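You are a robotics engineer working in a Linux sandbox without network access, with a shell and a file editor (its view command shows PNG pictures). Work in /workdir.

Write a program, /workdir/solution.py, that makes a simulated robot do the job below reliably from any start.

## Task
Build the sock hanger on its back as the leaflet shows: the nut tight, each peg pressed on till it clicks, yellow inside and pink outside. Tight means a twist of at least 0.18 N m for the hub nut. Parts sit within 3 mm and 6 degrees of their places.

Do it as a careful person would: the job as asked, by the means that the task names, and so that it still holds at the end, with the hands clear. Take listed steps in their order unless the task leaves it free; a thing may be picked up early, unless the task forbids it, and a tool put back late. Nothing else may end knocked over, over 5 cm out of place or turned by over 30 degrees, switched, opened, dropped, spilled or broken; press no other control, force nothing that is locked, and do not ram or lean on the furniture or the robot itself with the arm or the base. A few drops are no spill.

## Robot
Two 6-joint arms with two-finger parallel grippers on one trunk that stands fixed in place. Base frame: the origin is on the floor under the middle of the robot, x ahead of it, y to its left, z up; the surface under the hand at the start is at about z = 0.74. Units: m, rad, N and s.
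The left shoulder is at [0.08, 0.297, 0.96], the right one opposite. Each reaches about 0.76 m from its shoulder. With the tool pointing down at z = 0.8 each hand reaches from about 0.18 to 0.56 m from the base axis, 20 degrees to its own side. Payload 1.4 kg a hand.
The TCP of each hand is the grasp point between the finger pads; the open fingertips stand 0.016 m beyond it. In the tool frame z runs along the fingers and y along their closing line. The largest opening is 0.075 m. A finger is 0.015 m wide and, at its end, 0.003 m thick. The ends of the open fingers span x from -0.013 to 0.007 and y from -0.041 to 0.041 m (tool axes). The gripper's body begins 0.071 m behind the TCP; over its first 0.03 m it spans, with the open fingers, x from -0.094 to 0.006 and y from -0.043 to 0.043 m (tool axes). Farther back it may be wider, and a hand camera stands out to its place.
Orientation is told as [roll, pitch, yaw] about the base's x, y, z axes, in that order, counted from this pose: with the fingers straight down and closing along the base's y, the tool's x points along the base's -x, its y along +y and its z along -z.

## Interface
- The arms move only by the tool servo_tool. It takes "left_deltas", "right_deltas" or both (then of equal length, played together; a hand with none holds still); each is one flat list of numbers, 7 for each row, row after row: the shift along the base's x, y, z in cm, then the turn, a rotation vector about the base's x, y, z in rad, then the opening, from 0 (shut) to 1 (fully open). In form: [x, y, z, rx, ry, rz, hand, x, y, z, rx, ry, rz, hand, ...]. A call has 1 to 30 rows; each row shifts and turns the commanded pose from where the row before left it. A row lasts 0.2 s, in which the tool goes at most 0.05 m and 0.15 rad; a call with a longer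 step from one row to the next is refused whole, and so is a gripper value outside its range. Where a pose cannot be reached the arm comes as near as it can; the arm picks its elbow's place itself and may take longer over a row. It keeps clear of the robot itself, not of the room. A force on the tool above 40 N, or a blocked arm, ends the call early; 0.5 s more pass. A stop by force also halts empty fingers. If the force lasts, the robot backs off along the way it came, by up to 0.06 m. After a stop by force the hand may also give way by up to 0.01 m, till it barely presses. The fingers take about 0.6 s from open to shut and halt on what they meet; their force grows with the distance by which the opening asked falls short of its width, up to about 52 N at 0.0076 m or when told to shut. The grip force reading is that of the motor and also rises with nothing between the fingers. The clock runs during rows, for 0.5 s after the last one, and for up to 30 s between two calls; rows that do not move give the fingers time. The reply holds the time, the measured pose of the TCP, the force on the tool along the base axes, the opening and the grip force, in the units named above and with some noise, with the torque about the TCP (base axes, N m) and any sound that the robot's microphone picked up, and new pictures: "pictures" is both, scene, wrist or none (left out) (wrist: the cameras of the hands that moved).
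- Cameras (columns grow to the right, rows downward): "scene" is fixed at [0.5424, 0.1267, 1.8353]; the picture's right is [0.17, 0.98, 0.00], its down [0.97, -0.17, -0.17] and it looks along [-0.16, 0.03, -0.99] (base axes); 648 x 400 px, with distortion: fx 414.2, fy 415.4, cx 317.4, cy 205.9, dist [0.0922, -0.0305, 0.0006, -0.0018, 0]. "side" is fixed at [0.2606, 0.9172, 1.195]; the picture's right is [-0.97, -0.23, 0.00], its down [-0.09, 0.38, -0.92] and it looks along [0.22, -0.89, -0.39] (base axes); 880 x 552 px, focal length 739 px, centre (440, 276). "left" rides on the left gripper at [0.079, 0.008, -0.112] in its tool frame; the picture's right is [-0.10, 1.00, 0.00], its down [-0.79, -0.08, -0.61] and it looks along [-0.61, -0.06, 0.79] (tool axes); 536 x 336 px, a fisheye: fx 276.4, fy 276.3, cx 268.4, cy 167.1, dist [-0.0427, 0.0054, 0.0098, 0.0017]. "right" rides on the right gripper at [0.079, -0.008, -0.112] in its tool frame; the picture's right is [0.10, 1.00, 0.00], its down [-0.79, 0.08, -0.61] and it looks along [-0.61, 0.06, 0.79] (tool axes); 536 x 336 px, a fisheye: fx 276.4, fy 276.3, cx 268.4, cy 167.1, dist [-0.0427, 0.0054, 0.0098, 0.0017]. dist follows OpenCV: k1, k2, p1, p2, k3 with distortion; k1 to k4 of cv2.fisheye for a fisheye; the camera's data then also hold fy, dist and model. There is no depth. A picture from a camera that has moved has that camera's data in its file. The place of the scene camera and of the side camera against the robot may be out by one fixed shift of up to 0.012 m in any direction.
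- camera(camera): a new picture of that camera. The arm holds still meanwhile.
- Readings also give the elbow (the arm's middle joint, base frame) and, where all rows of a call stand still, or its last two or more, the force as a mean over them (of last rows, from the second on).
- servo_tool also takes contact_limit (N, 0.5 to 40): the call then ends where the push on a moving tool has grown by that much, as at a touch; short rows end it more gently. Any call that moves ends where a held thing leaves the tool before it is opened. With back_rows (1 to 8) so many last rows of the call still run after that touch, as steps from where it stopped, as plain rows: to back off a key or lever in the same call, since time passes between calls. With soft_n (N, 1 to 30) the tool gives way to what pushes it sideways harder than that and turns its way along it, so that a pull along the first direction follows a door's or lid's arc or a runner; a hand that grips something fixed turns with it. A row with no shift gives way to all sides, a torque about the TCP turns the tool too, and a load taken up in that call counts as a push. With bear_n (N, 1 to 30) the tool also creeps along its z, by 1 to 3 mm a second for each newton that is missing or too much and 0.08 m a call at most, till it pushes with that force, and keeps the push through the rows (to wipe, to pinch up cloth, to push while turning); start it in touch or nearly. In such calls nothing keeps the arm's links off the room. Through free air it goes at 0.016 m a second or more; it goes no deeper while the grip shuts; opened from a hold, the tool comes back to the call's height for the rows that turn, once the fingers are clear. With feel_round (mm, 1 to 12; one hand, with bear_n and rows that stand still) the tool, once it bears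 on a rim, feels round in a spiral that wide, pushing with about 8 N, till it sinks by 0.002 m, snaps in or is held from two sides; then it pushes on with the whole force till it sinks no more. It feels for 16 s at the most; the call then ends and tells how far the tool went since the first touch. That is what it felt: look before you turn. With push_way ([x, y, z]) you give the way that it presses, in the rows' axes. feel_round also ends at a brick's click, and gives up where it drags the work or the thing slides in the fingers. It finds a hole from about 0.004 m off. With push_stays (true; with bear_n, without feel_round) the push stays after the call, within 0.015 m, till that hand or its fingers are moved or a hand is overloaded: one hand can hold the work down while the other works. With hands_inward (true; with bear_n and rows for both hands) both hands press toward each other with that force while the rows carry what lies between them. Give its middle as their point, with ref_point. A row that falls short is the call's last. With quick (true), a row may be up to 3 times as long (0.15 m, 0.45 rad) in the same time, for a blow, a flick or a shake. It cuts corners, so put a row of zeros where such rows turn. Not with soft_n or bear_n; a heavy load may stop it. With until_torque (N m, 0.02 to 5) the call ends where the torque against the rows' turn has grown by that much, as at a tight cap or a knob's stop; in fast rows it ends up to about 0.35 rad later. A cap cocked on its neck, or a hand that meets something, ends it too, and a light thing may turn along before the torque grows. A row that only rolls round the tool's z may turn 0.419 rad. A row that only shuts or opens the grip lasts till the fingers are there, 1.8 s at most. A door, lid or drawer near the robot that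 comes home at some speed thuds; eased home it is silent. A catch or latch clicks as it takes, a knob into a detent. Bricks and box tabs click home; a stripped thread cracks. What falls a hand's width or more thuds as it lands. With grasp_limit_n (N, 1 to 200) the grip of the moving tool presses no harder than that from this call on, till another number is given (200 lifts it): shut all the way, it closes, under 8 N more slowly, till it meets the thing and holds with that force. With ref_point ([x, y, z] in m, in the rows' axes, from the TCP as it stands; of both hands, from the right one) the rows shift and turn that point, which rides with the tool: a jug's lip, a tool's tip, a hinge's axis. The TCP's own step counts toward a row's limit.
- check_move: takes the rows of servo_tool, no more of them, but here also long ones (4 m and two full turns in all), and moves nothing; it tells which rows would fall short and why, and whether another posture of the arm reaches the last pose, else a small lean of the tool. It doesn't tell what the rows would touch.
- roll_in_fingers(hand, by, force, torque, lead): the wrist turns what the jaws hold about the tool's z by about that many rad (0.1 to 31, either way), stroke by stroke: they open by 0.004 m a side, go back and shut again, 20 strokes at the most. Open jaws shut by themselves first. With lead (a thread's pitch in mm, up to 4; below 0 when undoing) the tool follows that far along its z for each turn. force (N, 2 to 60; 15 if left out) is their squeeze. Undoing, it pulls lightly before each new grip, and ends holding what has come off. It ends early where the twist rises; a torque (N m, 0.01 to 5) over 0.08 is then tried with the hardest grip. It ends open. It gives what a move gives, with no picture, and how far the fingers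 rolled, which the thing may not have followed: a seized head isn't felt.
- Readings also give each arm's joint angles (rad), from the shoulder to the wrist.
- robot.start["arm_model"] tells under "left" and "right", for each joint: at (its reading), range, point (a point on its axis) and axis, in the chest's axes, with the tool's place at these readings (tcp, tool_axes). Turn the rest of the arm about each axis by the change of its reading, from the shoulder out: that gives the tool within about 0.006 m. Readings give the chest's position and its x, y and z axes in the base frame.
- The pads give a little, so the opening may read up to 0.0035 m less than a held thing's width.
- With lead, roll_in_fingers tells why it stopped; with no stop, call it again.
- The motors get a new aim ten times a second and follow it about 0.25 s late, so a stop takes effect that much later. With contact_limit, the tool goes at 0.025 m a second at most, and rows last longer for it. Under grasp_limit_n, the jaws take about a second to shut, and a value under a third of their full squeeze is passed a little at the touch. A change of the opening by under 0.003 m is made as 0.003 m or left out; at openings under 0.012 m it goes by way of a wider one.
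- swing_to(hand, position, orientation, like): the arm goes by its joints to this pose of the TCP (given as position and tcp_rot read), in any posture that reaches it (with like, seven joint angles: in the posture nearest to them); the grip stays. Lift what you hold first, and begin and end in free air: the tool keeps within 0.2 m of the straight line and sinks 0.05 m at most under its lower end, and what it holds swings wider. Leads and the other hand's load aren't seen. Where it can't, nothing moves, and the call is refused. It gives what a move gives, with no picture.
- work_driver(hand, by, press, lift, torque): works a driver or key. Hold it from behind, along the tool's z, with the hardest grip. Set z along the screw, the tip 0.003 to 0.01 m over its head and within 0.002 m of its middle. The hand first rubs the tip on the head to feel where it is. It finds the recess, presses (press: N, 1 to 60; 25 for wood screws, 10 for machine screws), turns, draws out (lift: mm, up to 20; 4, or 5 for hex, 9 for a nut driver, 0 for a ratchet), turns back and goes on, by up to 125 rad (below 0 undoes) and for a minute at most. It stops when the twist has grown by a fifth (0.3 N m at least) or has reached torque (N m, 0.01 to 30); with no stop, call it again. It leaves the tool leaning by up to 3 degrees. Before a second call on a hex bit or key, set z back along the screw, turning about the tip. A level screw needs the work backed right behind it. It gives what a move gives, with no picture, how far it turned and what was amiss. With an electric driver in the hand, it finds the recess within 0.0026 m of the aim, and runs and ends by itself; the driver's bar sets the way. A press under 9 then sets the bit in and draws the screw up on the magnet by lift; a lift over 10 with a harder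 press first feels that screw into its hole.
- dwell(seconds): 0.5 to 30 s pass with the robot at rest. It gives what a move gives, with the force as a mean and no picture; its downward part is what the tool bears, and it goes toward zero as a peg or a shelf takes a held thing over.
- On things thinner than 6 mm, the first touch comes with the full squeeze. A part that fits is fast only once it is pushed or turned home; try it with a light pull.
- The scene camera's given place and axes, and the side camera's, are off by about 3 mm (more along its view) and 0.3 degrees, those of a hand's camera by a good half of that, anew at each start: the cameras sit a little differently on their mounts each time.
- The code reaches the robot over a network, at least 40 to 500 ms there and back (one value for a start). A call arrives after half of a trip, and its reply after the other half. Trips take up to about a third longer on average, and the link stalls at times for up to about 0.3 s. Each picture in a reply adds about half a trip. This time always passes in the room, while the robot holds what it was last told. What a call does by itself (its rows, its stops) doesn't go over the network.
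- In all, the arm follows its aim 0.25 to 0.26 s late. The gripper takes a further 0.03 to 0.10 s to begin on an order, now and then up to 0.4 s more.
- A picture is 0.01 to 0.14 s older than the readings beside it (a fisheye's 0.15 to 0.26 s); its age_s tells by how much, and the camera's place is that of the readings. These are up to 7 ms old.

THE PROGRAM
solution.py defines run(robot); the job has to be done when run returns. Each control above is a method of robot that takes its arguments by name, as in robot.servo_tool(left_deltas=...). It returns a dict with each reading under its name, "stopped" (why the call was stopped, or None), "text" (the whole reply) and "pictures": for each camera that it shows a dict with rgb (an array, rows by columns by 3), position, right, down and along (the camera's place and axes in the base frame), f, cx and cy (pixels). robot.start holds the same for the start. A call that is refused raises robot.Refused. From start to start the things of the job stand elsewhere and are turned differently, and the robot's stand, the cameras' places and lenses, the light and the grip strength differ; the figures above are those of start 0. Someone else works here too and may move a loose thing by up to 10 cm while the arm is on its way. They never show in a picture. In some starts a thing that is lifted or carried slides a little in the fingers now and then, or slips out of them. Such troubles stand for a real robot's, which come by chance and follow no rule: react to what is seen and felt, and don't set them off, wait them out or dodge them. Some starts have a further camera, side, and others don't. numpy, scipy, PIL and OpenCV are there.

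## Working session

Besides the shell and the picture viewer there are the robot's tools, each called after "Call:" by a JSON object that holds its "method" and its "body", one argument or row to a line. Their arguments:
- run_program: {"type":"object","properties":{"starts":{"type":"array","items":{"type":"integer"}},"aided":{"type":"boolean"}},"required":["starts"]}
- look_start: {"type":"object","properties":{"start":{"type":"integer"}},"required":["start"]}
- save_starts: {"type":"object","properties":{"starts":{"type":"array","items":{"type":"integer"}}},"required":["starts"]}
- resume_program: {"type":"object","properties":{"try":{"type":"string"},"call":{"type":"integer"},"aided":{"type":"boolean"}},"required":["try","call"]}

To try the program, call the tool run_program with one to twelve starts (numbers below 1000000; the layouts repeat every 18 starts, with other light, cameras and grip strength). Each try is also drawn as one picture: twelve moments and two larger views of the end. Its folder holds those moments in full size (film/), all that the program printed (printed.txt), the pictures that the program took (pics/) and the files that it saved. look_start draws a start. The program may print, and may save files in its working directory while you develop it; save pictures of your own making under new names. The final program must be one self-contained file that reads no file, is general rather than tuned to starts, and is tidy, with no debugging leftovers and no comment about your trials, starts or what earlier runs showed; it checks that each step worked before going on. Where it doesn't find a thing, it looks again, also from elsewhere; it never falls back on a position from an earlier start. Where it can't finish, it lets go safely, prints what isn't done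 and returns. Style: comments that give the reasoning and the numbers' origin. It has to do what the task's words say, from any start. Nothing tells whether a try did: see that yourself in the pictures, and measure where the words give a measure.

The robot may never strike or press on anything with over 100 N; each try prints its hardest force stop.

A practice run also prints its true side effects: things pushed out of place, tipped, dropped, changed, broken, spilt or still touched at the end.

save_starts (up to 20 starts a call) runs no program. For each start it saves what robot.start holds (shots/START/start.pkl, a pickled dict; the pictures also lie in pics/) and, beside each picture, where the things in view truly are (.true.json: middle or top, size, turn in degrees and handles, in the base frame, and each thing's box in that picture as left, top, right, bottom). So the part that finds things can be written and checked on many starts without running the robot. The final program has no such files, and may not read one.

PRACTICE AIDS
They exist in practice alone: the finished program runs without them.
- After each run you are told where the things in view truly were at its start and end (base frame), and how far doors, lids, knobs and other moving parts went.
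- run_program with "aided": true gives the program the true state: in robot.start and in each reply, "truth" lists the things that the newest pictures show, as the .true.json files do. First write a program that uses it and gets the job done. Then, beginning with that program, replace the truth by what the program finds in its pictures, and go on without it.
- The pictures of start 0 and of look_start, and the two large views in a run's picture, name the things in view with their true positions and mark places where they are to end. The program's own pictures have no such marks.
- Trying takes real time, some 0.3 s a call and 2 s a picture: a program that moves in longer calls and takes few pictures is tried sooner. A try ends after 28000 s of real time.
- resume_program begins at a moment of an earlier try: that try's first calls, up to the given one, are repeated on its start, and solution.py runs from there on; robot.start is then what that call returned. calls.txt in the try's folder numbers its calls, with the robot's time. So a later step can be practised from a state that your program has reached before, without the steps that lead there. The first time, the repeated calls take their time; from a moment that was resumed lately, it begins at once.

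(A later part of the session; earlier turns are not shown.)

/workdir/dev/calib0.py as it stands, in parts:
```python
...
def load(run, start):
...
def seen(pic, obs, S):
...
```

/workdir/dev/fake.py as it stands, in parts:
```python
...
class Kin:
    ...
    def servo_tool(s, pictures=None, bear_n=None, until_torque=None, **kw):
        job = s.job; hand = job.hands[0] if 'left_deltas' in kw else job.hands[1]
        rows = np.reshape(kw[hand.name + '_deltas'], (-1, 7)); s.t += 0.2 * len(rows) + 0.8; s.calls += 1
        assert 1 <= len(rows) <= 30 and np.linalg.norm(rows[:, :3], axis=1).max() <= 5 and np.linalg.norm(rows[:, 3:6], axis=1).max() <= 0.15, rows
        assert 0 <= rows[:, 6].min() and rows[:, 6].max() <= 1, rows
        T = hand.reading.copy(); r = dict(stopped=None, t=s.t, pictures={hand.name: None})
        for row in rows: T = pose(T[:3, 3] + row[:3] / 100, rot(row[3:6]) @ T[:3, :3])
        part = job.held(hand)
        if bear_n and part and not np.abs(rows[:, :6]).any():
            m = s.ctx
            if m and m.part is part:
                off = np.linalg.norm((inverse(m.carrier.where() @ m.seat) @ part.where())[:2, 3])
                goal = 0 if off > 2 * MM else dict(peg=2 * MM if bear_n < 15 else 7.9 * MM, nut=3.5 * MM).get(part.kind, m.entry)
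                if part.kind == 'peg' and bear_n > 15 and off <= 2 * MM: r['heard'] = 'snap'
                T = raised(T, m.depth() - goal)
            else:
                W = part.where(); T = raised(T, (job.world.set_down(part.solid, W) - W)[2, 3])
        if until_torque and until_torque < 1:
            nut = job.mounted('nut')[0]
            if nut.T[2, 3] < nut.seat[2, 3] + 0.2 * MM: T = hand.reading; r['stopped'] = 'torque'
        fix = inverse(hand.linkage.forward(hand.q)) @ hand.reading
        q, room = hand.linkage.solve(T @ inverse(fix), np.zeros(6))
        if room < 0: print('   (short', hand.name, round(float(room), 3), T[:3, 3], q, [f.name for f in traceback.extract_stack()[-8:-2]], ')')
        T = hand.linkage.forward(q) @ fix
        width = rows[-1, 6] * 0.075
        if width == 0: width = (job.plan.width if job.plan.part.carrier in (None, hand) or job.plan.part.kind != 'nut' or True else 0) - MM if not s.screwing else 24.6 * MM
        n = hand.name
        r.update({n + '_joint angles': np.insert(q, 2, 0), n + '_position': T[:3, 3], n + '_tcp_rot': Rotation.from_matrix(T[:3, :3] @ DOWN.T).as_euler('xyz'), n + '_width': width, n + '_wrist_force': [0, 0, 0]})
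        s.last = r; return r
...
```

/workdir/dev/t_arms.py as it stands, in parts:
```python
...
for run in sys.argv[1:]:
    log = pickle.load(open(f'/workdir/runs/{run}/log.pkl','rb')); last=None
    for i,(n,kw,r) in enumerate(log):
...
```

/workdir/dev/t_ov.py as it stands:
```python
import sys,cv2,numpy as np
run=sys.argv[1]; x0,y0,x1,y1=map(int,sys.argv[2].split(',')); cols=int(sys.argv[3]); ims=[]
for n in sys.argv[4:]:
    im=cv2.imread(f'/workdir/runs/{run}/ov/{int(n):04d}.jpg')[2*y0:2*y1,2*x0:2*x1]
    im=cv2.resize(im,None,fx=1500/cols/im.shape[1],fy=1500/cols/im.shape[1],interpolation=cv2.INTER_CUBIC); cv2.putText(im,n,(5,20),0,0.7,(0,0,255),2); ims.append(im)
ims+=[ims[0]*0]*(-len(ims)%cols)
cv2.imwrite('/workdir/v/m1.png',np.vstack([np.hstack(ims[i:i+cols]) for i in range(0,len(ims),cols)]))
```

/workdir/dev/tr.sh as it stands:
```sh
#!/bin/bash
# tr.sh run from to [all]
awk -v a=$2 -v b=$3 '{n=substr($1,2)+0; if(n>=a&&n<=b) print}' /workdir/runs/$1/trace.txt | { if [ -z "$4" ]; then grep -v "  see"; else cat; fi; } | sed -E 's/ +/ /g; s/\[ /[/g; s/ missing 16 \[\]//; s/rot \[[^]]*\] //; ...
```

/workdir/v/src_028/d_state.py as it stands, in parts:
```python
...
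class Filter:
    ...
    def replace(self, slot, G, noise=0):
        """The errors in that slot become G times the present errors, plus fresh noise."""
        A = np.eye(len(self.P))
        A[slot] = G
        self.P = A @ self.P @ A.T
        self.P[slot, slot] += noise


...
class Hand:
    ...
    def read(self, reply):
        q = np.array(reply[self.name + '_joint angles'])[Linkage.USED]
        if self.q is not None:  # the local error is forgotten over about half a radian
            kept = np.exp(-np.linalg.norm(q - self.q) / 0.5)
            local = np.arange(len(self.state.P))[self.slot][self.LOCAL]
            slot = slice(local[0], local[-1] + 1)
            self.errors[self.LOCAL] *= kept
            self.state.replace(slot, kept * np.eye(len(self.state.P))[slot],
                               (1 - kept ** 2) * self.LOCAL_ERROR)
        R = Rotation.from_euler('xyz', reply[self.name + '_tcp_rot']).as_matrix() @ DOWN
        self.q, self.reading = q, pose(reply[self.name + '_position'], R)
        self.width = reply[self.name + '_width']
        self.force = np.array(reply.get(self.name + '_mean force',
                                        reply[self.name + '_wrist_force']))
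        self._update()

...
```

```bash
cd /workdir/dev; W=170 ./tr.sh 028_start13 475 660 | cut -c1-150 | head -60
```

```text
[475 t921] stroke right 3.5 lean 0 False 0.0406863371737034 z 0.0 [7.51 5.4 -0.6 0. -0.02] [-2.1, -2.1, -0.4, -0.9, 3.0]
[475 t921] look_at [0.35 -0.1 0.77] 0.3
[477 t927] take yellow peg right cost 0.3 at [374.81 -450.19 747.03] yaw 97 tilt 0 lean 9 w 14 to [303.35 -179.96 763.07] yaw 60 tilt 0
[487 t944] MISHAP the yellow peg is not clearly seen in the fingers
[487 t944] inhand [5.43 0.09 54.52] err [5.96 5.22 -1.17 0.14 -0.25] c [7.34 3.3 0.08 -0.69 -0.02] REL [0.97 2.16 -1.24]
[488 t946] put_down yellow peg [304.91 -272.59 747. ] yaw 55 tilt 0
[494 t957] look_at [0.35 -0.1 0.77] 0.3
[496 t960] take yellow peg right cost 0.3 at [305.72 -273.13 747. ] yaw 57 tilt 0 lean 0 w 11 to [303.66 -179.85 763.02] yaw 60 tilt 0
[505 t974] inhand [-0.12 -0.5 53.58] err [7.36 4.09 -0.04 0.06 0.63] c [7.25 3.53 0.11 -0.58 -0.04] REL [0.54 0.18 -0.14]
[508 t978] inhand [1.01 -0.46 50.19] err [7.03 5.03 -3.43 0.33 -1.02] c [7.19 3.5 0.11 -0.54 -0.04] REL [1.24 0.91 -3.55]
[517 t988] PRESS peg 6 [-0.03 3.61 11.31] -> [-0.08 4.24 11.36] depth -4.6 f 7.5
[521 t991] inhand [1.21 -0.45 49.77] err [6.35 4.87 -4.32 0.35 0.53] c [6.31 3.74 0.12 -0.23 -0.05] REL [1. 0.54 -4.44]
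[530 t1001] PRESS peg 6 [-0.78 -3.83 11.61] -> [-0.83 -4.05 11.62] depth -4.9 f 7.8
[534 t1005] inhand [1.35 -0.47 49.44] err [7.19 3.92 -4.24 -0.26 0.71] c [6.4 2.8 0.13 -0.33 -0.05] REL [1.37 -0.12 -4.36]
[543 t1015] PRESS peg 6 [-0.63 4.11 11.82] -> [-0.61 4.25 11.81] depth -5.1 f 7.8
[547 t1019] inhand [1.5 -0.43 49.09] err [7.2 5.67 -5.34 0.54 0.81] c [6.32 3.62 0.13 -0.01 -0.05] REL [2.21 0.3 -5.47]
[556 t1029] PRESS peg 6 [0.38 -3.57 12.12] -> [0.1 -4.05 12.32] depth -5.6 f 8.1
[560 t1033] inhand [1.69 -0.36 48.78] err [6.79 4.35 -5.28 -0.05 0.88] c [6.17 2.23 0.13 -0.39 -0.05] REL [2.14 0.54 -5.41]
[569 t1043] PRESS peg 6 [-2.51 3.54 12.13] -> [-2.51 3.52 12.4 ] depth -5.7 f 8.0
[573 t1047] inhand [1.74 -0.35 48.58] err [6.6 5.89 -5.76 0.53 0.81] c [6. 2.99 0.13 -0.17 -0.05] REL [2.8 0.97 -5.9 ]
[582 t1057] PRESS peg 6 [-0.93 -4.16 12.07] -> [-0.88 -4.55 12.71] depth -6.1 f 8.4
[586 t1060] inhand [1.87 -0.36 48.29] err [7.57 4.89 -5.89 -0.03 0.9 ] c [6.38 2.53 0.14 -0.27 -0.06] REL [2.64 0.18 -6.03]
[595 t1070] PRESS peg 6 [-0.97 3.9 12.3 ] -> [-0.38 4.19 12.8 ] depth -6.1 f 8.1
[599 t1074] inhand [1.99 -0.32 48.02] err [6.54 5.94 -6.06 0.64 0.9 ] c [5.4 3.71 0.14 -0.09 -0.06] REL [2.5 0.16 -6.2 ]
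[608 t1084] PRESS peg 6 [0.19 -2.91 11.89] -> [1.71 -6.67 13.47] depth -7.0 f 9.2
[612 t1088] inhand [2.09 -0.32 47.84] err [7.07 4.78 -6.16 -0.1 0.79] c [5.75 2.06 0.15 -0.66 -0.06] REL [3.01 0.23 -6.3 ]
[621 t1098] PRESS peg 6 [-3.33 4.31 12.29] -> [-2.46 4.04 13.62] depth -7.0 f 8.3
[625 t1102] inhand [2.21 -0.33 47.63] err [6.8 6.32 -6.88 0.16 0.74] c [5.52 3.54 0.15 -0.45 -0.06] REL [3.04 0.3 -7.03]
[625 t1102] MISHAP the yellow peg does not go on
[626 t1104] put_down yellow peg [304.84 -272.67 747. ] yaw 55 tilt 0
[632 t1114] look_at [0.35 -0.1 0.77] 0.3
[634 t1118] take yellow peg left cost 0.3 at [313.68 182.73 747.1 ] yaw 88 tilt 0 lean 9 w 11 to [267.3 -53.6 763.01] yaw 150 tilt 0
[645 t1141] inhand [5.54 0.11 54.48] err [5.55 4.42 -0.16 0.81 0.64] c [7.19 3.11 0.14 -0.11 -0.05] REL [2.08 -0.32 -0.3 ]
[648 t1145] inhand [5.63 0.36 54.31] err [6.4 3.74 -0.45 0.65 -0.41] c [7.23 3.16 0.14 -0.12 -0.05] REL [1. -0.08 -0.6 ]
[651 t1150] PRESS peg 6 [0.07 -4.29 12.16] -> [0.4 -4.9 7.15] depth -0.2 f 6.5
[651 t1150] gauge [-0.09 -0. 0.21] left -0.0
[655 t1154] inhand [5.61 0.31 54.41] err [5.58 4.16 0.06 0.06 -0.28] c [7.62 3.17 0.15 -0.08 -0.05] REL [2.26 0.16 -0.09]
[658 t1159] PRESS peg 6 [-0.32 -0.12 11.32] -> [-0.96 -0.05 3.73] depth 3.4 f 5.2
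[659 t1162] PRESS peg 19 [-0.96 -0.05 3.73] -> [-0.27 -0.33 -2.8 ] depth 8.1 f 17.2 {'heard': 'snap'}
```

```bash
cd /workdir/dev; ls ../runs/028_start13/ov | sed 's/.jpg//' | awk '$1+0>=477 && $1+0<=960' | tr '\n' ' '; python t_ov.py 028_start13 170,50,370,250 4 487 509 513 733 753 871 917 940
```

```text
0477 0479 0482 0487 0494 0496 0498 0500 0505 0508 0521 0534 0547 0560 0573 0586 0599 0612 0625 0632 0634 0637 0640 0645 0648 0655 0663 0666 0669 0675 0678 0686 0693 0696 0698 0700 0705 0709 0715 0723 0726 0728 0733 0740 0742 0744 0746 0751 0757 0759 0761 0764 0769 0773 0779 0787 0789 0792 0797 0800 0805 0810 0816 0824 0830 0835 0841 0846 0851 0858 0860 0863 0865 0871 0877 0879 0882 0885 0890 0893 0898 0906 0909 0912 0921 0927 0929 0931 0933 0938 0944 0946 0949 0952 0957 [ WARN:0@0.012] global loadsave.cpp:275 findDecoder imread_('/workdir/runs/028_start13/ov/0509.jpg'): can't open/read file: check file path/integrity
Traceback (most recent call last):
  File "/workdir/dev/t_ov.py", line 4, in <module>
    im=cv2.imread(f'/workdir/runs/{run}/ov/{int(n):04d}.jpg')[2*y0:2*y1,2*x0:2*x1]
       ~~~~~~~~~~~~~~~~~~~~~~~~~~~~~~~~~~~~~~~~~~~~~~~~~~~~~~^^^^^^^^^^^^^^^^^^^^^
TypeError: 'NoneType' object is not subscriptable
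```

```bash
cd /workdir/dev; python t_ov.py 028_start13 220,100,320,200 5 487 505 508 573 645 733 751 871 921 938;  W=170 ./tr.sh 028_start13 740 762 all | cut -c1-150
```

```text
[740 t1293] see right 0.2s ypeg:1.0/0.91 ppeg:0.2/0.91 warm:0.5/0.91 warm:0.5/0.98 ypeg:0.6/0.82
[740 t1293] look_at [0.35 -0.1 0.77] 0.3
[742 t1297] see right 0.3s ypeg:0.9/0.65 thub:0.6/0.60 thook:0.8/0.75 wdisc:1.0/0.70 warm:0.7/0.94 warm:0.7/0.96 ypeg:0.7/0.72 warm:0.5/0.94 ypeg:1.0/
[742 t1297] take yellow peg right cost 0.3 at [344.13 -270.79 747.01] yaw 10 tilt 0 lean 0 w 14 to [303.23 -183.01 762.71] yaw -120 tilt 0
[744 t1302] see right 0.3s ypeg:1.0/0.55 warm:0.7/0.79 warm:0.4/0.84 thub:0.3/0.70 wdisc:0.4/0.75 rnut:0.3/0.60
[746 t1305] see right 0.2s ypeg:1.0/0.65 warm:0.5/0.85 ypeg:0.3/0.65 warm:0.6/0.78
[751 t1314] see right 0.3s ypeg*:0.5/0.33 warm:0.8/0.88 thub:0.7/0.72 wdisc:1.0/0.77 thook:0.8/0.67 ypeg:1.0/0.53 warm:0.5/0.86 warm:0.7/0.96 ypeg:1.0
[751 t1314] MISHAP the yellow peg is not clearly seen in the fingers
[751 t1314] inhand [0.31 0.05 54.52] err [5.18 4.88 -0.15 0.08 0.99] c [6.73 3.54 0.38 -0.61 -0.1 ] REL [-0.37 -2.01 -0.53]
[752 t1316] put_down yellow peg [342.9 -270.69 747. ] yaw 8 tilt 0
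[753 t1320] MISHAP the yellow peg slipped out
[755 t1323] look_at [0.35 -0.1 0.77] 0.3
[757 t1327] see right 0.8s ypeg:0.8/0.62 thub:0.6/0.63 thook:0.8/0.78 wdisc:1.0/0.73 warm:0.7/0.92 warm:0.7/0.95 ypeg:0.8/0.72 warm:0.5/0.95 ypeg:1.0/
[757 t1327] look_at [0.33 -0.27 0.78] 0.21
[759 t1331] see right 0.6s ypeg:1.0/0.74 warm:0.7/1.00 ppeg:1.0/0.85 thub:0.7/0.53 ppeg:1.0/0.77 wdisc:0.9/0.66 warm:0.4/0.72 ypeg:0.5/0.58 thook:0.8/
[759 t1331] take yellow peg right cost 0.3 at [332.63 -265.53 747.01] yaw 164 tilt 0 lean 9 w 11 to [303.25 -183.03 762.72] yaw -120 tilt 0
[761 t1334] see right 0.4s ypeg:1.0/0.86 warm:0.7/0.98 thub:0.6/0.52 wdisc:0.9/0.70 ppeg:0.9/0.91 warm:0.5/0.69 ypeg:1.0/0.63 ppeg:1.0/0.78 warm:0.5/0
```

View /workdir/v/m1.png

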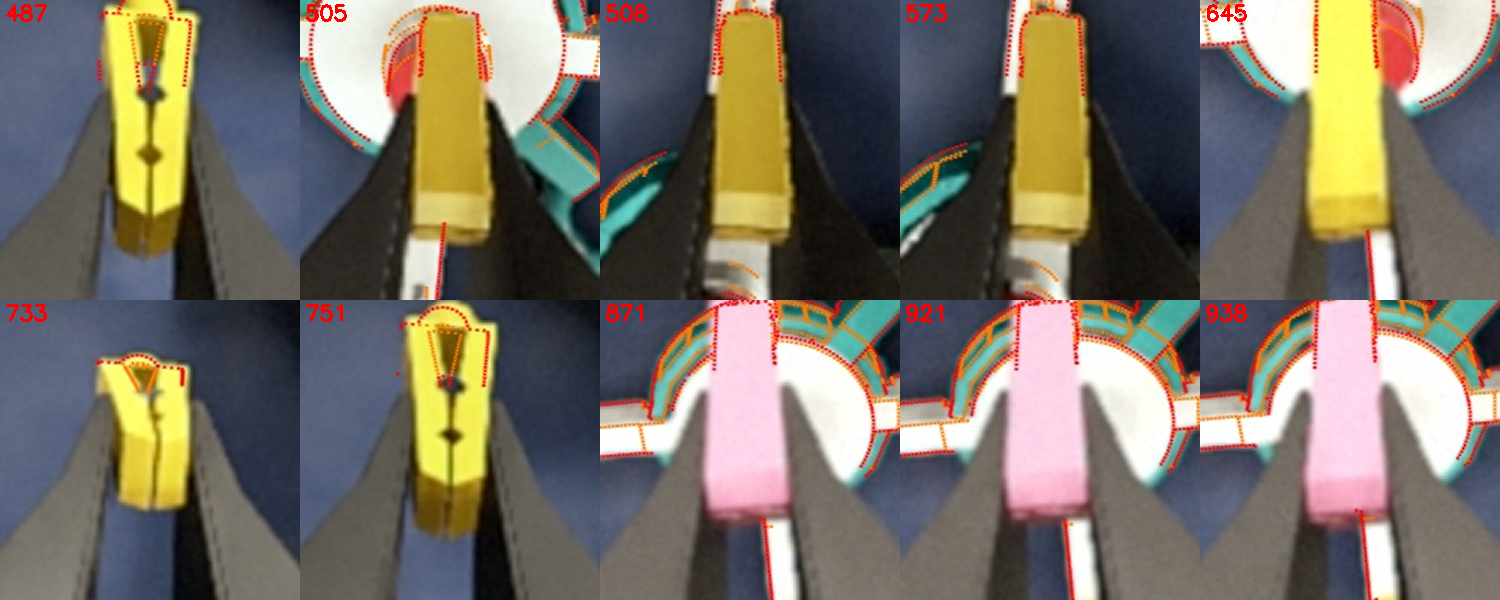

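```bash
cd /workdir/dev; grep -v "  see\|stroke\|inhand\|gauge" ../runs/028_start4/trace.txt | sed -E 's/ +/ /g; s/\[ /[/g; s/rot \[[^]]*\] //; s/ \{\}//g' | awk '{n=substr($1,2)+0; if(n>=690) print}' | cut -c1-150 | head -70
```

```text
[827 t1588] look_at [0.5 0.08 0.77] 0.3
[849 t1627] straighten white arm 3.5 -> -2.9
[861 t1642] straighten white arm 2.4 -> -1.5
[875 t1663] straighten white arm -0.8 -> -1.8
[888 t1688] straighten white arm 1.9 -> -0.6
[888 t1688] look_at [0.56 0.3 0.75] 0.27
[890 t1695] look_at [0.53 0.34 0.75] 0.27
[892 t1698] look_at [0.45 0.4 0.75] 0.27
[894 t1702] look_at [0.57 0.4 0.75] 0.27
[896 t1705] look_at [0.57 0.24 0.75] 0.27
[898 t1708] look_at [0.45 0.24 0.75] 0.27
[900 t1712] look_at [0.37 0.28 0.75] 0.27
[902 t1716] look_at [0.33 0.4 0.75] 0.27
[904 t1719] look_at [0.69 0.4 0.75] 0.27
[906 t1723] look_at [0.33 0.24 0.75] 0.27
[908 t1727] look_at [0.69 0.24 0.75] 0.27
[910 t1732] look_at [0.57 0.08 0.75] 0.27
[912 t1735] look_at [0.45 0.08 0.75] 0.27
[914 t1738] look_at [0.69 0.08 0.75] 0.27
[916 t1742] look_at [0.33 0.08 0.75] 0.27
[918 t1746] look_at [0.57 -0.08 0.75] 0.27
[921 t1757] look_at [0.45 -0.08 0.75] 0.27
[923 t1760] look_at [0.69 -0.08 0.75] 0.27
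[925 t1763] look_at [0.33 -0.08 0.75] 0.27
[927 t1767] look_at [0.45 -0.24 0.75] 0.27
[929 t1771] look_at [0.57 -0.24 0.75] 0.27
[931 t1774] look_at [0.33 -0.24 0.75] 0.27
[933 t1777] look_at [0.69 -0.24 0.75] 0.27
[935 t1781] look_at [0.45 -0.4 0.75] 0.27
[937 t1785] look_at [0.57 -0.4 0.75] 0.27
[939 t1787] look_at [0.33 -0.4 0.75] 0.27
[941 t1791] look_at [0.69 -0.4 0.75] 0.27
[943 t1795] look_at [0.53 0.35 0.75] 0.27
[946 t1803] look_at [0.57 0.24 0.75] 0.27
[948 t1806] look_at [0.57 0.4 0.75] 0.27
[950 t1810] look_at [0.47 0.34 0.75] 0.27
[952 t1813] look_at [0.45 0.4 0.75] 0.27
[954 t1816] look_at [0.45 0.24 0.75] 0.27
[956 t1819] look_at [0.69 0.4 0.75] 0.27
[958 t1823] look_at [0.69 0.24 0.75] 0.27
[960 t1826] look_at [0.37 0.28 0.75] 0.27
[987 t1876] look_at [0.5 0.08 0.77] 0.3
[989 t1880] take yellow peg left cost 0.5 at [530.98 346.62 747.03] yaw 86 tilt 0 lean 9 w 14 to [426.85 137.77 762.58] yaw 142 tilt 0
[1005 t1906] PRESS peg 6 [4.46 0.27 12.35] -> [4.13 -0.51 7.46] depth -0.5 f 6.1
[1018 t1920] PRESS peg 6 [0.63 -0.39 11. ] -> [0.55 0.06 7.18] depth -0.2 f 6.3
[1023 t1926] PRESS peg 6 [0.13 0.07 12.32] -> [0.38 0.14 4.64] depth 2.5 f 5.0
[1024 t1930] PRESS peg 19 [0.38 0.14 4.64] -> [0.61 0.27 -2.69] depth 8.0 f 17.2 {'heard': 'snap'}
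[1028 t1935] look_at [0.47 0.35 0.75] 0.27
[1030 t1940] look_at [0.45 0.4 0.75] 0.27
[1032 t1942] look_at [0.53 0.35 0.75] 0.27
[1034 t1945] look_at [0.57 0.4 0.75] 0.27
[1036 t1948] look_at [0.37 0.28 0.75] 0.27
[1038 t1952] look_at [0.33 0.4 0.75] 0.27
[1040 t1956] look_at [0.45 0.24 0.75] 0.27
[1042 t1959] take yellow peg right cost 0.5 at [470.64 -284.44 747.06] yaw 91 tilt 0 lean 17 w 11 to [444.14 3.51 762.33] yaw -128 tilt 0
[1068 t1998] PRESS peg 6 [-0.53 -4.71 11.63] -> [0.07 -4.35 8.15] depth -1.2 f 6.3
[1076 t2007] PRESS peg 6 [0.46 -0.09 10.98] -> [0.6 0.12 7.15] depth -0.2 f 6.5
[1085 t2018] PRESS peg 6 [-0.36 0.24 11.52] -> [0.4 -0.4 6.73] depth 0.3 f 5.8
[1092 t2026] PRESS peg 6 [-1.37 -0.18 10.9 ] -> [-0.64 -0.47 4.81] depth 2.2 f 6.2
[1093 t2029] PRESS peg 19 [-0.64 -0.47 4.81] -> [-0.38 -0.84 -3.36] depth 8.7 f 16.9 {'heard': 'snap'}
[1097 t2034] take red nut left cost -9.3 at [503.89 79.29 775.95] yaw -32 tilt 0 lean 0 w 26 to [496.35 81.55 776.24] yaw 140 tilt 0
[1109 t2056] put_down red nut [496.35 81.55 776.24] yaw 140 tilt 0
[1115 t2071] take yellow peg right cost 0.6 at [531.31 -344.39 747.09] yaw 96 tilt 1 lean 17 w 11 to [427.59 12.34 762.97] yaw -135 tilt 0
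[1125 t2094] MISHAP the yellow peg slipped out
[1127 t2096] look_at [0.49 0.08 0.77] 0.3
[1129 t2099] look_at [0.53 -0.19 0.75] 0.27
[1131 t2104] look_at [0.57 -0.24 0.75] 0.27
[1133 t2107] MISHAP the yellow peg is out of reach
[1135 t2111] look_at [0.49 0.08 0.77] 0.3
[1137 t2115] MISHAP the yellow peg is out of reach
```

```bash
cd /workdir/dev; cat > t_truth.py <<'EOF'
"""t_truth.py run from to: things that moved between calls"""
import pickle, sys, numpy as np
run, a, b = sys.argv[1], int(sys.argv[2]), int(sys.argv[3]); pat = sys.argv[4] if len(sys.argv) > 4 else ''
log = pickle.load(open(f'/workdir/runs/{run}/log.pkl','rb')); seen = []
for i,(n,kw,r) in enumerate(log[:b + 1]):
    ts = r.get('truth', []); ts = ts['things'] if isinstance(ts, dict) else ts
    out = []
    for t in ts:
        c = [s for s in seen if s['name'] == t['name'] and np.linalg.norm(np.subtract(s['centre'], t['centre'])) < 0.004 and abs(s['tilt'] - t['tilt']) < 4]
        if not c: seen.append(t); out += [f"{t['name'].replace('hanger ', '')} {t['centre']} y{t['yaw']:.0f} t{t['tilt']:.0f}"] if pat in t['name'] else []
    if i >= a and (out or r.get('stopped') or r.get('heard')):
        h = 'left' if 'left_deltas' in kw else 'right'
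        print(i, h, np.round(r.get(h + '_position', 0), 3), 'w', r.get(h + '_width'), 'f', r.get(h + '_wrist_force'), (r.get('stopped') or '')[:40], r.get('heard', ''), *out[:3], sep=' ')
EOF
python t_truth.py 028_start4 30 1130 'yellow' | cut -c1-220 | head -50;  python t_truth.py 028_start4 30 1130 'pink' | grep pink | cut -c1-220 | head
```

```text
274 left [0.435 0.289 0.821] w 0.075 f [-2.4, -0.6, 18.5]   yellow peg [0.475, 0.288, 0.781] y-79 t10
275 left [0.443 0.291 0.818] w 0.075 f [0.8, 1.2, 10.5]   yellow peg [0.48, 0.29, 0.78] y-80 t20
276 left [0.494 0.295 0.791] w 0.0283 f [10.7, 3.2, 10.9]   yellow peg [0.498, 0.287, 0.771] y-87 t56
277 left [0.379 0.274 0.765] w 0.0274 f [5.4, 0.9, 12.2]   yellow peg [0.506, 0.271, 0.753] y-119 t90
814 left [0.501 0.078 0.795] w 0.0232 f [-8.2, 3.9, 2.4] stopped in row 4 (left hand): the torque 
825 left [0.502 0.077 0.796] w 0.0244 f [2.7, -1.8, 3.5] stopped in row 3 (left hand): the torque 
977 left [0.503 0.078 0.797] w 0.023 f [4.5, -1.6, 4.5] stopped in row 3 (left hand): the torque 
985 left [0.502 0.077 0.794] w 0.0232 f [4.8, -1.5, 4.6] stopped in row 3 (left hand): the torque 
997 left [0.53  0.344 0.824] w 0.0132 f [-4.9, 0.1, -1.0]   yellow peg [0.531, 0.345, 0.804] y-93 t0
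998 left [0.425 0.136 0.861] w 0.0132 f [-1.2, 0.7, 0.5]   yellow peg [0.425, 0.135, 0.841] y-39 t1
1001 left [0.428 0.136 0.832] w 0.0132 f [-0.4, -0.4, 1.8]   yellow peg [0.428, 0.135, 0.813] y-39 t1
1003 left [0.423 0.141 0.826] w 0.0132 f [3.4, -1.0, -0.9]   yellow peg [0.422, 0.14, 0.806] y-39 t1
1007 left [0.424 0.139 0.831] w 0.0132 f [2.1, -0.9, -0.9]   yellow peg [0.424, 0.14, 0.811] y-39 t2
1010 left [0.427 0.135 0.828] w 0.0132 f [0.9, -0.2, -0.1]   yellow peg [0.428, 0.136, 0.808] y-39 t2
1018 left [0.426 0.135 0.824] w 0.0132 f [0.9, -0.8, 5.6]   yellow peg [0.426, 0.135, 0.804] y-39 t2
1024 left [0.426 0.135 0.814] w 0.0132 f [-0.1, 1.4, 20.4]  snap yellow peg [0.427, 0.135, 0.796] y-39 t2
1054 right [ 0.466 -0.276  0.828] w 0.0112 f [-3.6, -0.4, -1.0]   yellow peg [0.47, -0.284, 0.807] y-82 t1
1055 right [0.474 0.035 0.863] w 0.0112 f [-6.6, -5.7, -1.4]   yellow peg [0.475, 0.039, 0.839] y51 t1
1057 right [0.441 0.    0.861] w 0.0112 f [4.8, 5.4, -0.8]   yellow peg [0.44, 0.006, 0.837] y51 t0
1058 right [ 0.443 -0.002  0.836] w 0.0112 f [-0.6, 0.3, -0.7]   yellow peg [0.443, 0.003, 0.813] y51 t0
1060 right [0.441 0.001 0.832] w 0.0112 f [-0.6, -0.3, 0.6]   yellow peg [0.442, 0.003, 0.808] y51 t1
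1068 right [0.44  0.001 0.827] w 0.0112 f [2.8, 2.5, 8.0]   yellow peg [0.442, 0.005, 0.804] y51 t1
1090 right [0.445 0.    0.834] w 0.0109 f [-4.4, -4.1, -0.3]   yellow peg [0.447, 0.003, 0.81] y52 t1
1093 right [ 0.445 -0.001  0.816] w 0.0109 f [-4.3, -1.6, 20.0]  snap yellow peg [0.445, 0.004, 0.796] y52 t0
1109 left [0.503 0.078 0.818] w 0.0246 f [0.3, -0.7, -3.5]   yellow peg [0.427, 0.137, 0.817] y-39 t0 yellow peg [0.444, 0.004, 0.817] y52 t0
1110 left [0.496 0.083 0.833] w 0.0246 f [-6.7, 3.7, -2.2]   yellow peg [0.563, 0.011, 0.832] y134 t1 yellow peg [0.564, 0.144, 0.833] y-136 t1
1111 left [0.496 0.083 0.804] w 0.0246 f [0.2, -0.3, 0.0]   yellow peg [0.563, 0.01, 0.803] y134 t1 yellow peg [0.564, 0.144, 0.804] y-136 t1
1112 left [0.497 0.084 0.805] w 0.0367 f [-2.6, 1.0, 0.1]   yellow peg [0.562, 0.011, 0.797] y134 t0 yellow peg [0.563, 0.144, 0.796] y-136 t0
1124 right [ 0.526 -0.338  0.825] w 0.0109 f [-0.4, 0.3, -0.1]   yellow peg [0.53, -0.345, 0.803] y-90 t0
1125 right [ 0.528 -0.192  0.903] w 0.0 f [3.4, 0.8, 0.9] stopped in row 10 (right hand): the held thud yellow peg [0.501, -0.21, 0.755] y145 t95
223 left [0.4   0.296 0.865] w 0.075 f [-3.3, -1.0, -0.8]   pink peg [0.477, 0.348, 0.781] y-89 t13
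276 left [0.494 0.295 0.791] w 0.0283 f [10.7, 3.2, 10.9]   pink peg [0.535, 0.284, 0.781] y-91 t9
277 left [0.379 0.274 0.765] w 0.0274 f [5.4, 0.9, 12.2]   pink peg [0.537, 0.282, 0.781] y-91 t14
```

```bash
cd /workdir/dev; grep -v "stroke\|inhand\|gauge" ../runs/028_start4/trace.txt | sed -E 's/ +/ /g; s/\[ /[/g; s/rot \[[^]]*\] //; s/ \{\}//g' | awk '{n=substr($1,2)+0; if(n>=205&&n<=285) print}' | cut -c1-190 | head -40; python - <<'EOF'
import pickle, numpy as np
log = pickle.load(open('/workdir/runs/028_start4/log.pkl','rb'))
for i in [*range(220,225), *range(271,279)]:
    n,kw,r = log[i]; h='left'
    print(i, len(kw.get('left_deltas',[]))//7, r[h+'_position'], r[h+'_tcp_rot'], r[h+'_width'], r[h+'_wrist_force'])
EOF
```

```text
[207 t443] see left 0.5s warm:1.0/0.60 ypeg:1.0/0.66 ypeg:1.0/0.42 ppeg:0.6/0.67 rnut:1.0/0.91 missing 15 [('peg', 'pink')]
[207 t443] look_at [0.47 0.35 0.75] 0.27
[209 t446] see left 0.5s warm:1.0/0.66 ypeg:0.9/0.63 ypeg:1.0/0.25 ppeg:1.0/0.60 thub:0.9/0.70 rnut:1.0/0.90 warm:0.7/0.86 missing 15 [('peg', 'pink')]
[209 t446] look_at [0.33 0.4 0.75] 0.27
[211 t449] see left 0.6s warm:0.6/0.50 ypeg:1.0/0.23 rnut:1.0/0.87 missing 14 [('peg', 'yellow'), ('peg', 'pink')]
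[211 t449] look_at [0.57 0.4 0.75] 0.27
[213 t453] see left 0.4s ypeg:0.8/0.60 ppeg:1.0/0.61 wdisc:0.8/0.81 thub:0.5/0.61 warm:0.1/0.68 missing 14 [('peg', 'yellow'), ('peg', 'pink')]
[213 t453] look_at [0.45 0.24 0.75] 0.27
[215 t457] see left 0.9s warm:1.0/0.79 ypeg:0.9/0.66 ppeg:1.0/0.44 thub:0.9/0.69 warm:1.0/0.85 warm:1.0/0.88 rnut:1.0/0.76 ppeg:1.0/0.54 missing 15 [('peg', 'yellow')]
[215 t457] look_at [0.57 0.24 0.75] 0.27
[217 t460] see left 0.9s ppeg:1.0/0.66 thub:0.8/0.66 warm:0.9/0.79 wdisc:0.7/0.73 warm:0.4/0.76 ppeg:0.1/0.92 ypeg:1.0/0.64 missing 16 []
[217 t460] take white arm left cost 2.3 at [459.66 264.78 746.96] yaw 113 tilt 0 lean 26 w 13 to [478.87 101.18 746.98] yaw 135 tilt 0
[219 t466] see left 0.6s ppeg:1.0/0.47 ypeg:1.0/0.43 ypeg:1.0/0.68 warm:0.7/0.55 ppeg:0.3/0.82 wdisc:0.9/0.78 thub:0.9/0.58 missing 16 []
[222 t469] see left 1.1s ppeg:0.9/0.51 warm:0.9/0.77 ypeg:1.0/0.40 ypeg:0.5/0.46 ppeg:0.4/0.39 wdisc:0.8/0.73 thub:0.5/0.66 missing 16 []
[222 t469] take white arm left cost 5.4 at [452.22 260.69 753.35] yaw 113 tilt 90 lean 90 w 16 to [444.23 255.63 756.18] yaw 113 tilt 30
[225 t480] see left 0.7s ypeg:1.0/0.61 ppeg:1.0/0.81 warm:1.0/0.68 ppeg:0.7/0.37 ypeg:1.0/0.64 rnut:0.5/0.59 wdisc:0.4/0.77 missing 16 []
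[230 t485] see left 0.6s ypeg:1.0/0.73 ppeg:1.0/0.82 warm:1.0/0.71 ppeg:0.3/0.38 ypeg:1.0/0.73 wdisc:0.1/0.66 missing 16 []
[235 t491] put_down white arm [444.23 255.63 756.18] yaw 113 tilt 30
[241 t504] see left 1.3s warm:1.0/0.74 ypeg:0.8/0.72 ppeg:0.9/0.23 ppeg:1.0/0.72 ypeg:0.6/0.53 rnut:1.0/0.57 wdisc:0.1/0.98 missing 15 [('peg', 'pink')]
[241 t504] look_at [0.45 0.4 0.75] 0.27
[243 t512] see left 0.3s warm:1.0/0.77 ypeg:1.0/0.76 ypeg:1.0/0.44 ppeg:0.6/0.84 rnut:1.0/0.89 missing 15 [('peg', 'pink')]
[243 t512] look_at [0.47 0.35 0.75] 0.27
[245 t515] see left 0.4s warm:0.9/0.73 ypeg:1.0/0.72 ypeg:1.0/0.42 ppeg:1.0/0.64 thub:0.9/0.70 rnut:1.0/0.85 warm:0.7/0.87 missing 15 [('peg', 'pink')]
[245 t515] look_at [0.53 0.34 0.75] 0.27
[247 t517] see left 0.3s ypeg:1.0/0.73 ypeg:1.0/0.53 ppeg:1.0/0.78 thub:0.9/0.69 wdisc:1.0/0.84 warm:0.4/0.77 warm:0.2/0.82 rnut:0.6/0.90 missing 15 [('peg', 'pink')]
[247 t517] look_at [0.33 0.4 0.75] 0.27
[249 t521] see left 0.3s warm:0.6/0.65 ypeg:1.0/0.25 rnut:1.0/0.88 missing 14 [('peg', 'yellow'), ('peg', 'pink')]
[249 t521] look_at [0.57 0.4 0.75] 0.27
[251 t524] see left 0.4s ypeg:0.8/0.53 ppeg:1.0/0.76 wdisc:0.8/0.79 thub:0.4/0.70 warm:0.1/0.87 missing 14 [('peg', 'yellow'), ('peg', 'pink')]
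[251 t524] look_at [0.57 0.24 0.75] 0.27
[253 t528] see left 0.7s ppeg:1.0/0.66 thub:0.8/0.65 warm:0.9/0.79 wdisc:0.7/0.80 warm:0.4/0.76 ypeg:1.0/0.65 missing 15 [('peg', 'pink')]
[253 t528] look_at [0.45 0.24 0.75] 0.27
[255 t531] see left 0.7s warm:1.0/0.80 ypeg:1.0/0.62 ppeg:1.0/0.57 thub:0.9/0.71 ypeg:0.8/0.73 warm:1.0/0.88 warm:0.9/0.86 rnut:1.0/0.75 ppeg:1.0/0.43 missing 16 []
[255 t531] take white arm left cost 5.5 at [447.59 256.22 753.32] yaw 113 tilt 90 lean 90 w 16 to [444.16 255.43 756.18] yaw 113 tilt 30
[257 t538] see left 0.5s ypeg:1.0/0.59 ppeg:1.0/0.79 warm:1.0/0.67 ppeg:0.4/0.54 ypeg:1.0/0.60 rnut:0.5/0.59 wdisc:0.4/0.78 missing 16 []
[261 t542] see left 1.4s ypeg:1.0/0.55 ppeg:1.0/0.85 warm:1.0/0.73 ppeg:0.6/0.29 ypeg:1.0/0.75 wdisc:0.1/0.76 missing 16 []
[266 t549] put_down white arm [444.16 255.43 756.18] yaw 113 tilt 30
[272 t562] see left 0.4s warm:1.0/0.62 ypeg:0.9/0.73 ppeg:0.9/0.27 ppeg:1.0/0.69 ypeg:0.6/0.50 rnut:1.0/0.60 missing 16 []
[272 t562] take white arm left cost 2.2 at [443.84 253.99 746.98] yaw 112 tilt 0 lean 9 w 13 to [479.7 101.7 746.95] yaw 135 tilt 0
[275 t571] see left 1.0s ppeg:1.0/0.15 ypeg:1.0/0.22 ypeg:1.0/0.32 ppeg:0.6/0.75 warm:0.7/0.93 thub:0.4/0.70 wdisc:1.0/0.87 missing 14 [('peg', 'yellow'), ('peg', 'pink')]
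220 3 [0.4393, 0.3171, 0.7833] [-0.044, -0.445, -1.131] 0.0263 [-2.5, -0.6, 0.5]
221 1 [0.4385, 0.318, 0.7828] [-0.043, -0.443, -1.131] 0.0263 [1.7, -0.3, -0.6]
222 1 [0.4384, 0.318, 0.7827] [-0.043, -0.443, -1.131] 0.0263 [1.4, -0.4, 0.2]
223 17 [0.3997, 0.296, 0.8652] [-0.227, 0.026, 0.377] 0.075 [-3.3, -1.0, -0.8]
224 16 [0.4408, 0.3067, 0.818] [0.032, 0.0, 1.986] 0.075 [-0.2, 0.4, 1.8]
271 1 [0.3944, 0.286, 0.7837] [-1.042, 0.033, 2.002] 0.0745 [-2.7, -1.0, 8.2]
272 1 [0.3945, 0.286, 0.7837] [-1.042, 0.033, 2.002] 0.0745 [-3.0, -0.5, 6.9]
273 17 [0.4076, 0.2662, 0.8168] [-0.073, -0.539, 0.417] 0.075 [-2.5, 0.4, -0.4]
274 17 [0.4347, 0.2893, 0.8211] [0.044, -0.131, -1.187] 0.075 [-2.4, -0.6, 18.5]
275 1 [0.4426, 0.2912, 0.8185] [0.077, -0.135, -1.192] 0.075 [0.8, 1.2, 10.5]
276 3 [0.4943, 0.2952, 0.7906] [0.227, -0.195, -1.235] 0.0283 [10.7, 3.2, 10.9]
277 5 [0.3788, 0.2741, 0.765] [-0.241, -0.128, -1.12] 0.0274 [5.4, 0.9, 12.2]
278 4 [0.3954, 0.2866, 0.7855] [-0.167, -0.094, -1.103] 0.0269 [-1.0, -0.4, -1.7]
```

```bash
cd /workdir/dev; python t_ov.py 028_start4 60,0,480,260 3 209 219 222 241 272 275
```

```text
(no output)
```

View /workdir/v/m1.png

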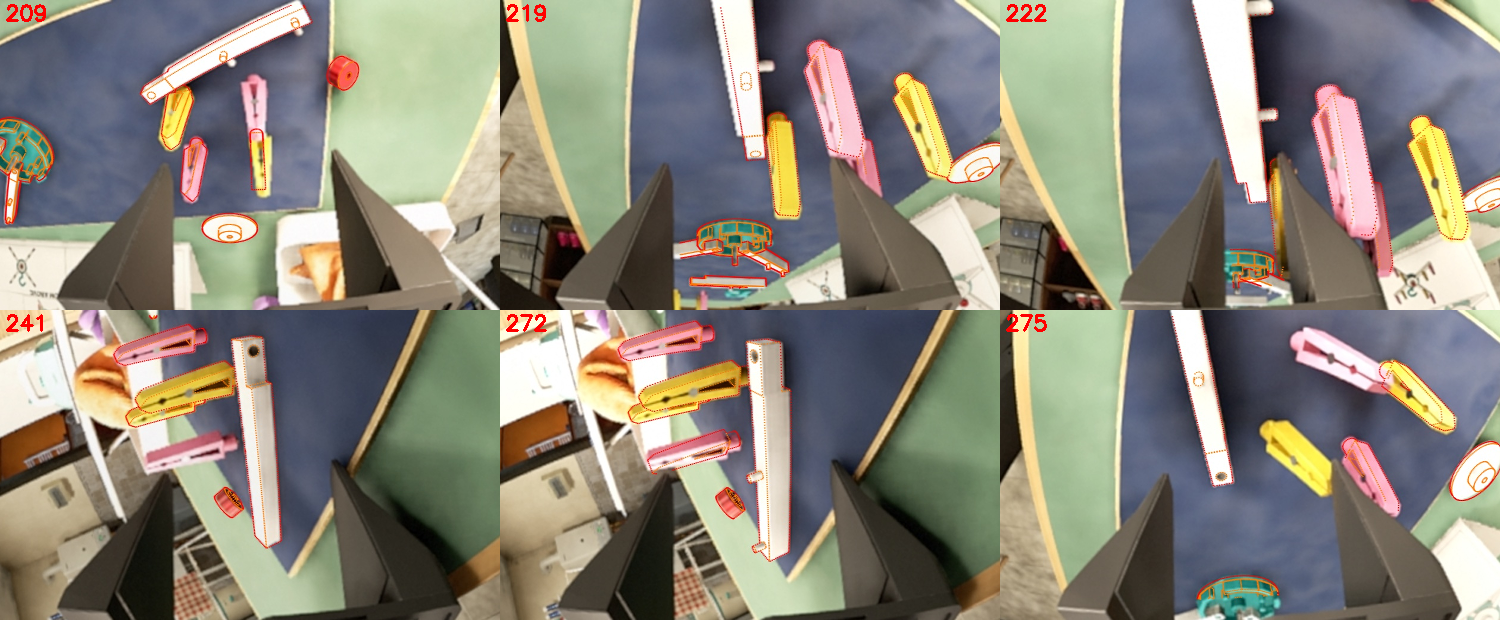

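```bash
cd /workdir/dev; f() { grep -v "stroke\|inhand\|gauge${4:-\|  see}" ../runs/$1/trace.txt | sed -E 's/ +/ /g; s/\[ /[/g; s/rot \[[^]]*\] //; s/ \{\}//g; s/ missing 16 \[\]//' | awk -v a=$2 -v b=$3 '{n=substr($1,2)+0; if(n>=a&&n<=b) print}' | cut -c1-170; }; f 028_start9 60 130 | head -24; python - <<'EOF'
import pickle, numpy as np
log = pickle.load(open('/workdir/runs/028_start9/log.pkl','rb'))
for i in [*range(73,80), *range(121,126)]:
    n,kw,r = log[i]; h='right'
    print(i, len(kw.get('right_deltas',[]))//7, r[h+'_position'], r[h+'_tcp_rot'], r[h+'_width'], r[h+'_wrist_force'], np.round(np.reshape(kw.get('right_deltas',[]),(-1,7))[:, :3].sum(0),1))
EOF
python t_truth.py 028_start9 20 700 peg | cut -c1-200 | head -14
```

```text
[65 t176] PRESS arm 6 [-0.3 -0.3 14.86] -> [-0.66 -0.74 -0.53] depth 10.1 f 4.2
[66 t179] PRESS arm 6 [-0.66 -0.74 -0.53] -> [-1.14 -0.63 -1.35] depth 10.3 f 8.2
[70 t185] look_at [0.31 -0.25 0.76] 0.21
[72 t192] look_at [0.31 -0.25 0.76] 0.21
[74 t196] take white arm right cost 2.0 at [377.72 -244.59 746.96] yaw -177 tilt 0 lean 9 w 13 to [368.61 -38.18 747. ] yaw -134 tilt 0
[77 t204] MISHAP the right arm was stopped: stopped in row 2 (right hand): the force on the tool passed its limit at 75 N (the readings are from after the stop); the comm
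[79 t207] look_at [0.39 -0.02 0.77] 0.3
[81 t210] take white arm left cost 2.6 at [266.38 42.37 753.17] yaw -123 tilt 7 lean 43 w 13 to [361.15 160.5 747. ] yaw -8 tilt 0
[92 t236] put_down white arm [361.15 160.5 747. ] yaw -8 tilt 0
[98 t252] take white arm left cost 0.9 at [361.71 159.42 746.99] yaw -9 tilt 0 lean 9 w 13 to [406.09 0.57 746.96] yaw 46 tilt 0
[114 t279] PRESS arm 6 [0.14 -0.58 13.42] -> [1.2 -0.26 -1.07] depth 10.8 f 3.4 {'stops so far': '1, the hardest at 75 N'}
[115 t282] PRESS arm 6 [1.2 -0.26 -1.07] -> [1.16 -0.11 -1.55] depth 10.5 f 8.3 {'stops so far': '1, the hardest at 75 N'}
[119 t287] take white arm right cost 2.7 at [377.1 -244.54 746.94] yaw -177 tilt 0 lean 9 w 13 to [368.42 -38.41 746.97] yaw -135 tilt 0
[124 t302] MISHAP the right arm was stopped: stopped in row 1 (right hand): the force on the tool passed its limit at 51 N (the readings are from after the stop); the com
[126 t305] look_at [0.39 -0.02 0.77] 0.3
[128 t309] look_at [0.36 -0.28 0.75] 0.27
[130 t314] take white arm right cost 4.9 at [377.51 -244.67 746.9 ] yaw -177 tilt 0 lean 0 w 13 to [368.51 -38.37 746.97] yaw -135 tilt 0
73 6 [0.3199, -0.2362, 0.8481] [0.014, -0.061, 0.66] 0.0746 [-1.9, -0.8, 0.3] [-0.1  0.7  0.1]
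74 1 [0.3199, -0.2362, 0.8481] [0.014, -0.061, 0.66] 0.0746 [-0.4, -0.5, 0.3] [0. 0. 0.]
75 8 [0.3118, -0.2497, 0.826] [-0.023, -0.134, 0.129] 0.0744 [-1.9, 1.1, 27.1] [-0.2 -0.7 -3.1]
76 1 [0.3078, -0.2585, 0.8242] [-0.068, -0.113, 0.136] 0.0749 [-1.1, -2.2, 17.4] [0. 0. 0.]
77 3 [0.3072, -0.266, 0.8255] [-0.112, -0.106, 0.117] 0.039 [-0.6, -0.1, 17.7] [ 1.   1.7 -4. ]
78 2 [0.3055, -0.2706, 0.8246] [-0.127, -0.094, 0.153] 0.051 [0.7, -0.4, 7.0] [ 0.  -0.1  0. ]
79 3 [0.3054, -0.2633, 0.8609] [-0.105, -0.098, 0.148] 0.0509 [-1.3, -1.9, 0.1] [0.  0.5 3.9]
121 14 [0.3163, -0.2419, 0.8135] [0.012, -0.143, 0.117] 0.0749 [2.0, -0.3, 0.2] [  6.5  33.6 -18.6]
122 1 [0.3163, -0.2417, 0.8137] [0.014, -0.143, 0.117] 0.0749 [1.1, -0.8, -1.3] [0. 0. 0.]
123 2 [0.3136, -0.2502, 0.793] [-0.031, -0.129, 0.124] 0.0298 [-2.3, 0.7, 28.4] [ 0.2  0.  -2.8]
124 1 [0.3092, -0.2531, 0.7945] [-0.044, -0.105, 0.122] 0.0286 [-0.4, 3.2, 21.2] [ 0.5  0.8 -0.8]
125 2 [0.3088, -0.2526, 0.7901] [-0.039, -0.106, 0.119] 0.0406 [0.9, 0.0, 0.2] [ 0. -0.  0.]
75 right [ 0.312 -0.25   0.826] w 0.0744 f [-1.9, 1.1, 27.1]   yellow peg [0.318, -0.289, 0.781] y-90 t8
76 right [ 0.308 -0.258  0.824] w 0.0749 f [-1.1, -2.2, 17.4]   yellow peg [0.316, -0.295, 0.78] y-88 t20
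77 right [ 0.307 -0.266  0.826] w 0.039 f [-0.6, -0.1, 17.7] stopped in row 2 (right hand): the force  yellow peg [0.315, -0.29, 0.781] y-90 t12
121 right [ 0.316 -0.242  0.814] w 0.0749 f [2.0, -0.3, 0.2]   yellow peg [0.317, -0.278, 0.781] y-90 t13
123 right [ 0.314 -0.25   0.793] w 0.0298 f [-2.3, 0.7, 28.4]   yellow peg [0.316, -0.263, 0.775] y-94 t43
124 right [ 0.309 -0.253  0.794] w 0.0286 f [-0.4, 3.2, 21.2] stopped in row 1 (right hand): the force 
137 right [ 0.281 -0.244  0.767] w 0.027 f [0.2, 0.6, 1.5]   yellow peg [0.32, -0.259, 0.773] y-97 t51
138 right [ 0.27  -0.25   0.772] w 0.012 f [-3.4, -0.8, 14.9]   yellow peg [0.32, -0.264, 0.778] y-96 t34
139 right [ 0.281 -0.245  0.789] w 0.0118 f [0.4, 0.7, -1.9]   yellow peg [0.371, -0.272, 0.755] y-134 t95 pink peg [0.386, -0.289, 0.781] y-99 t13
413 right [ 0.387 -0.004  0.797] w 0.0232 f [2.1, 3.9, 4.3] stopped in row 3 (right hand): the torqu 
421 right [ 0.388 -0.004  0.797] w 0.023 f [2.5, 2.3, 3.4] stopped in row 3 (right hand): the torqu 
481 right [ 0.384 -0.009  0.798] w 0.0232 f [-4.1, -5.1, 2.9] stopped in row 24 (right hand): the torq 
489 right [ 0.39  -0.006  0.797] w 0.0235 f [1.3, 1.7, 5.6] stopped in row 3 (right hand): the torqu 
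527 right [ 0.383 -0.009  0.799] w 0.0232 f [-5.4, -3.8, 2.6] stopped in row 24 (right hand): the torq 
```

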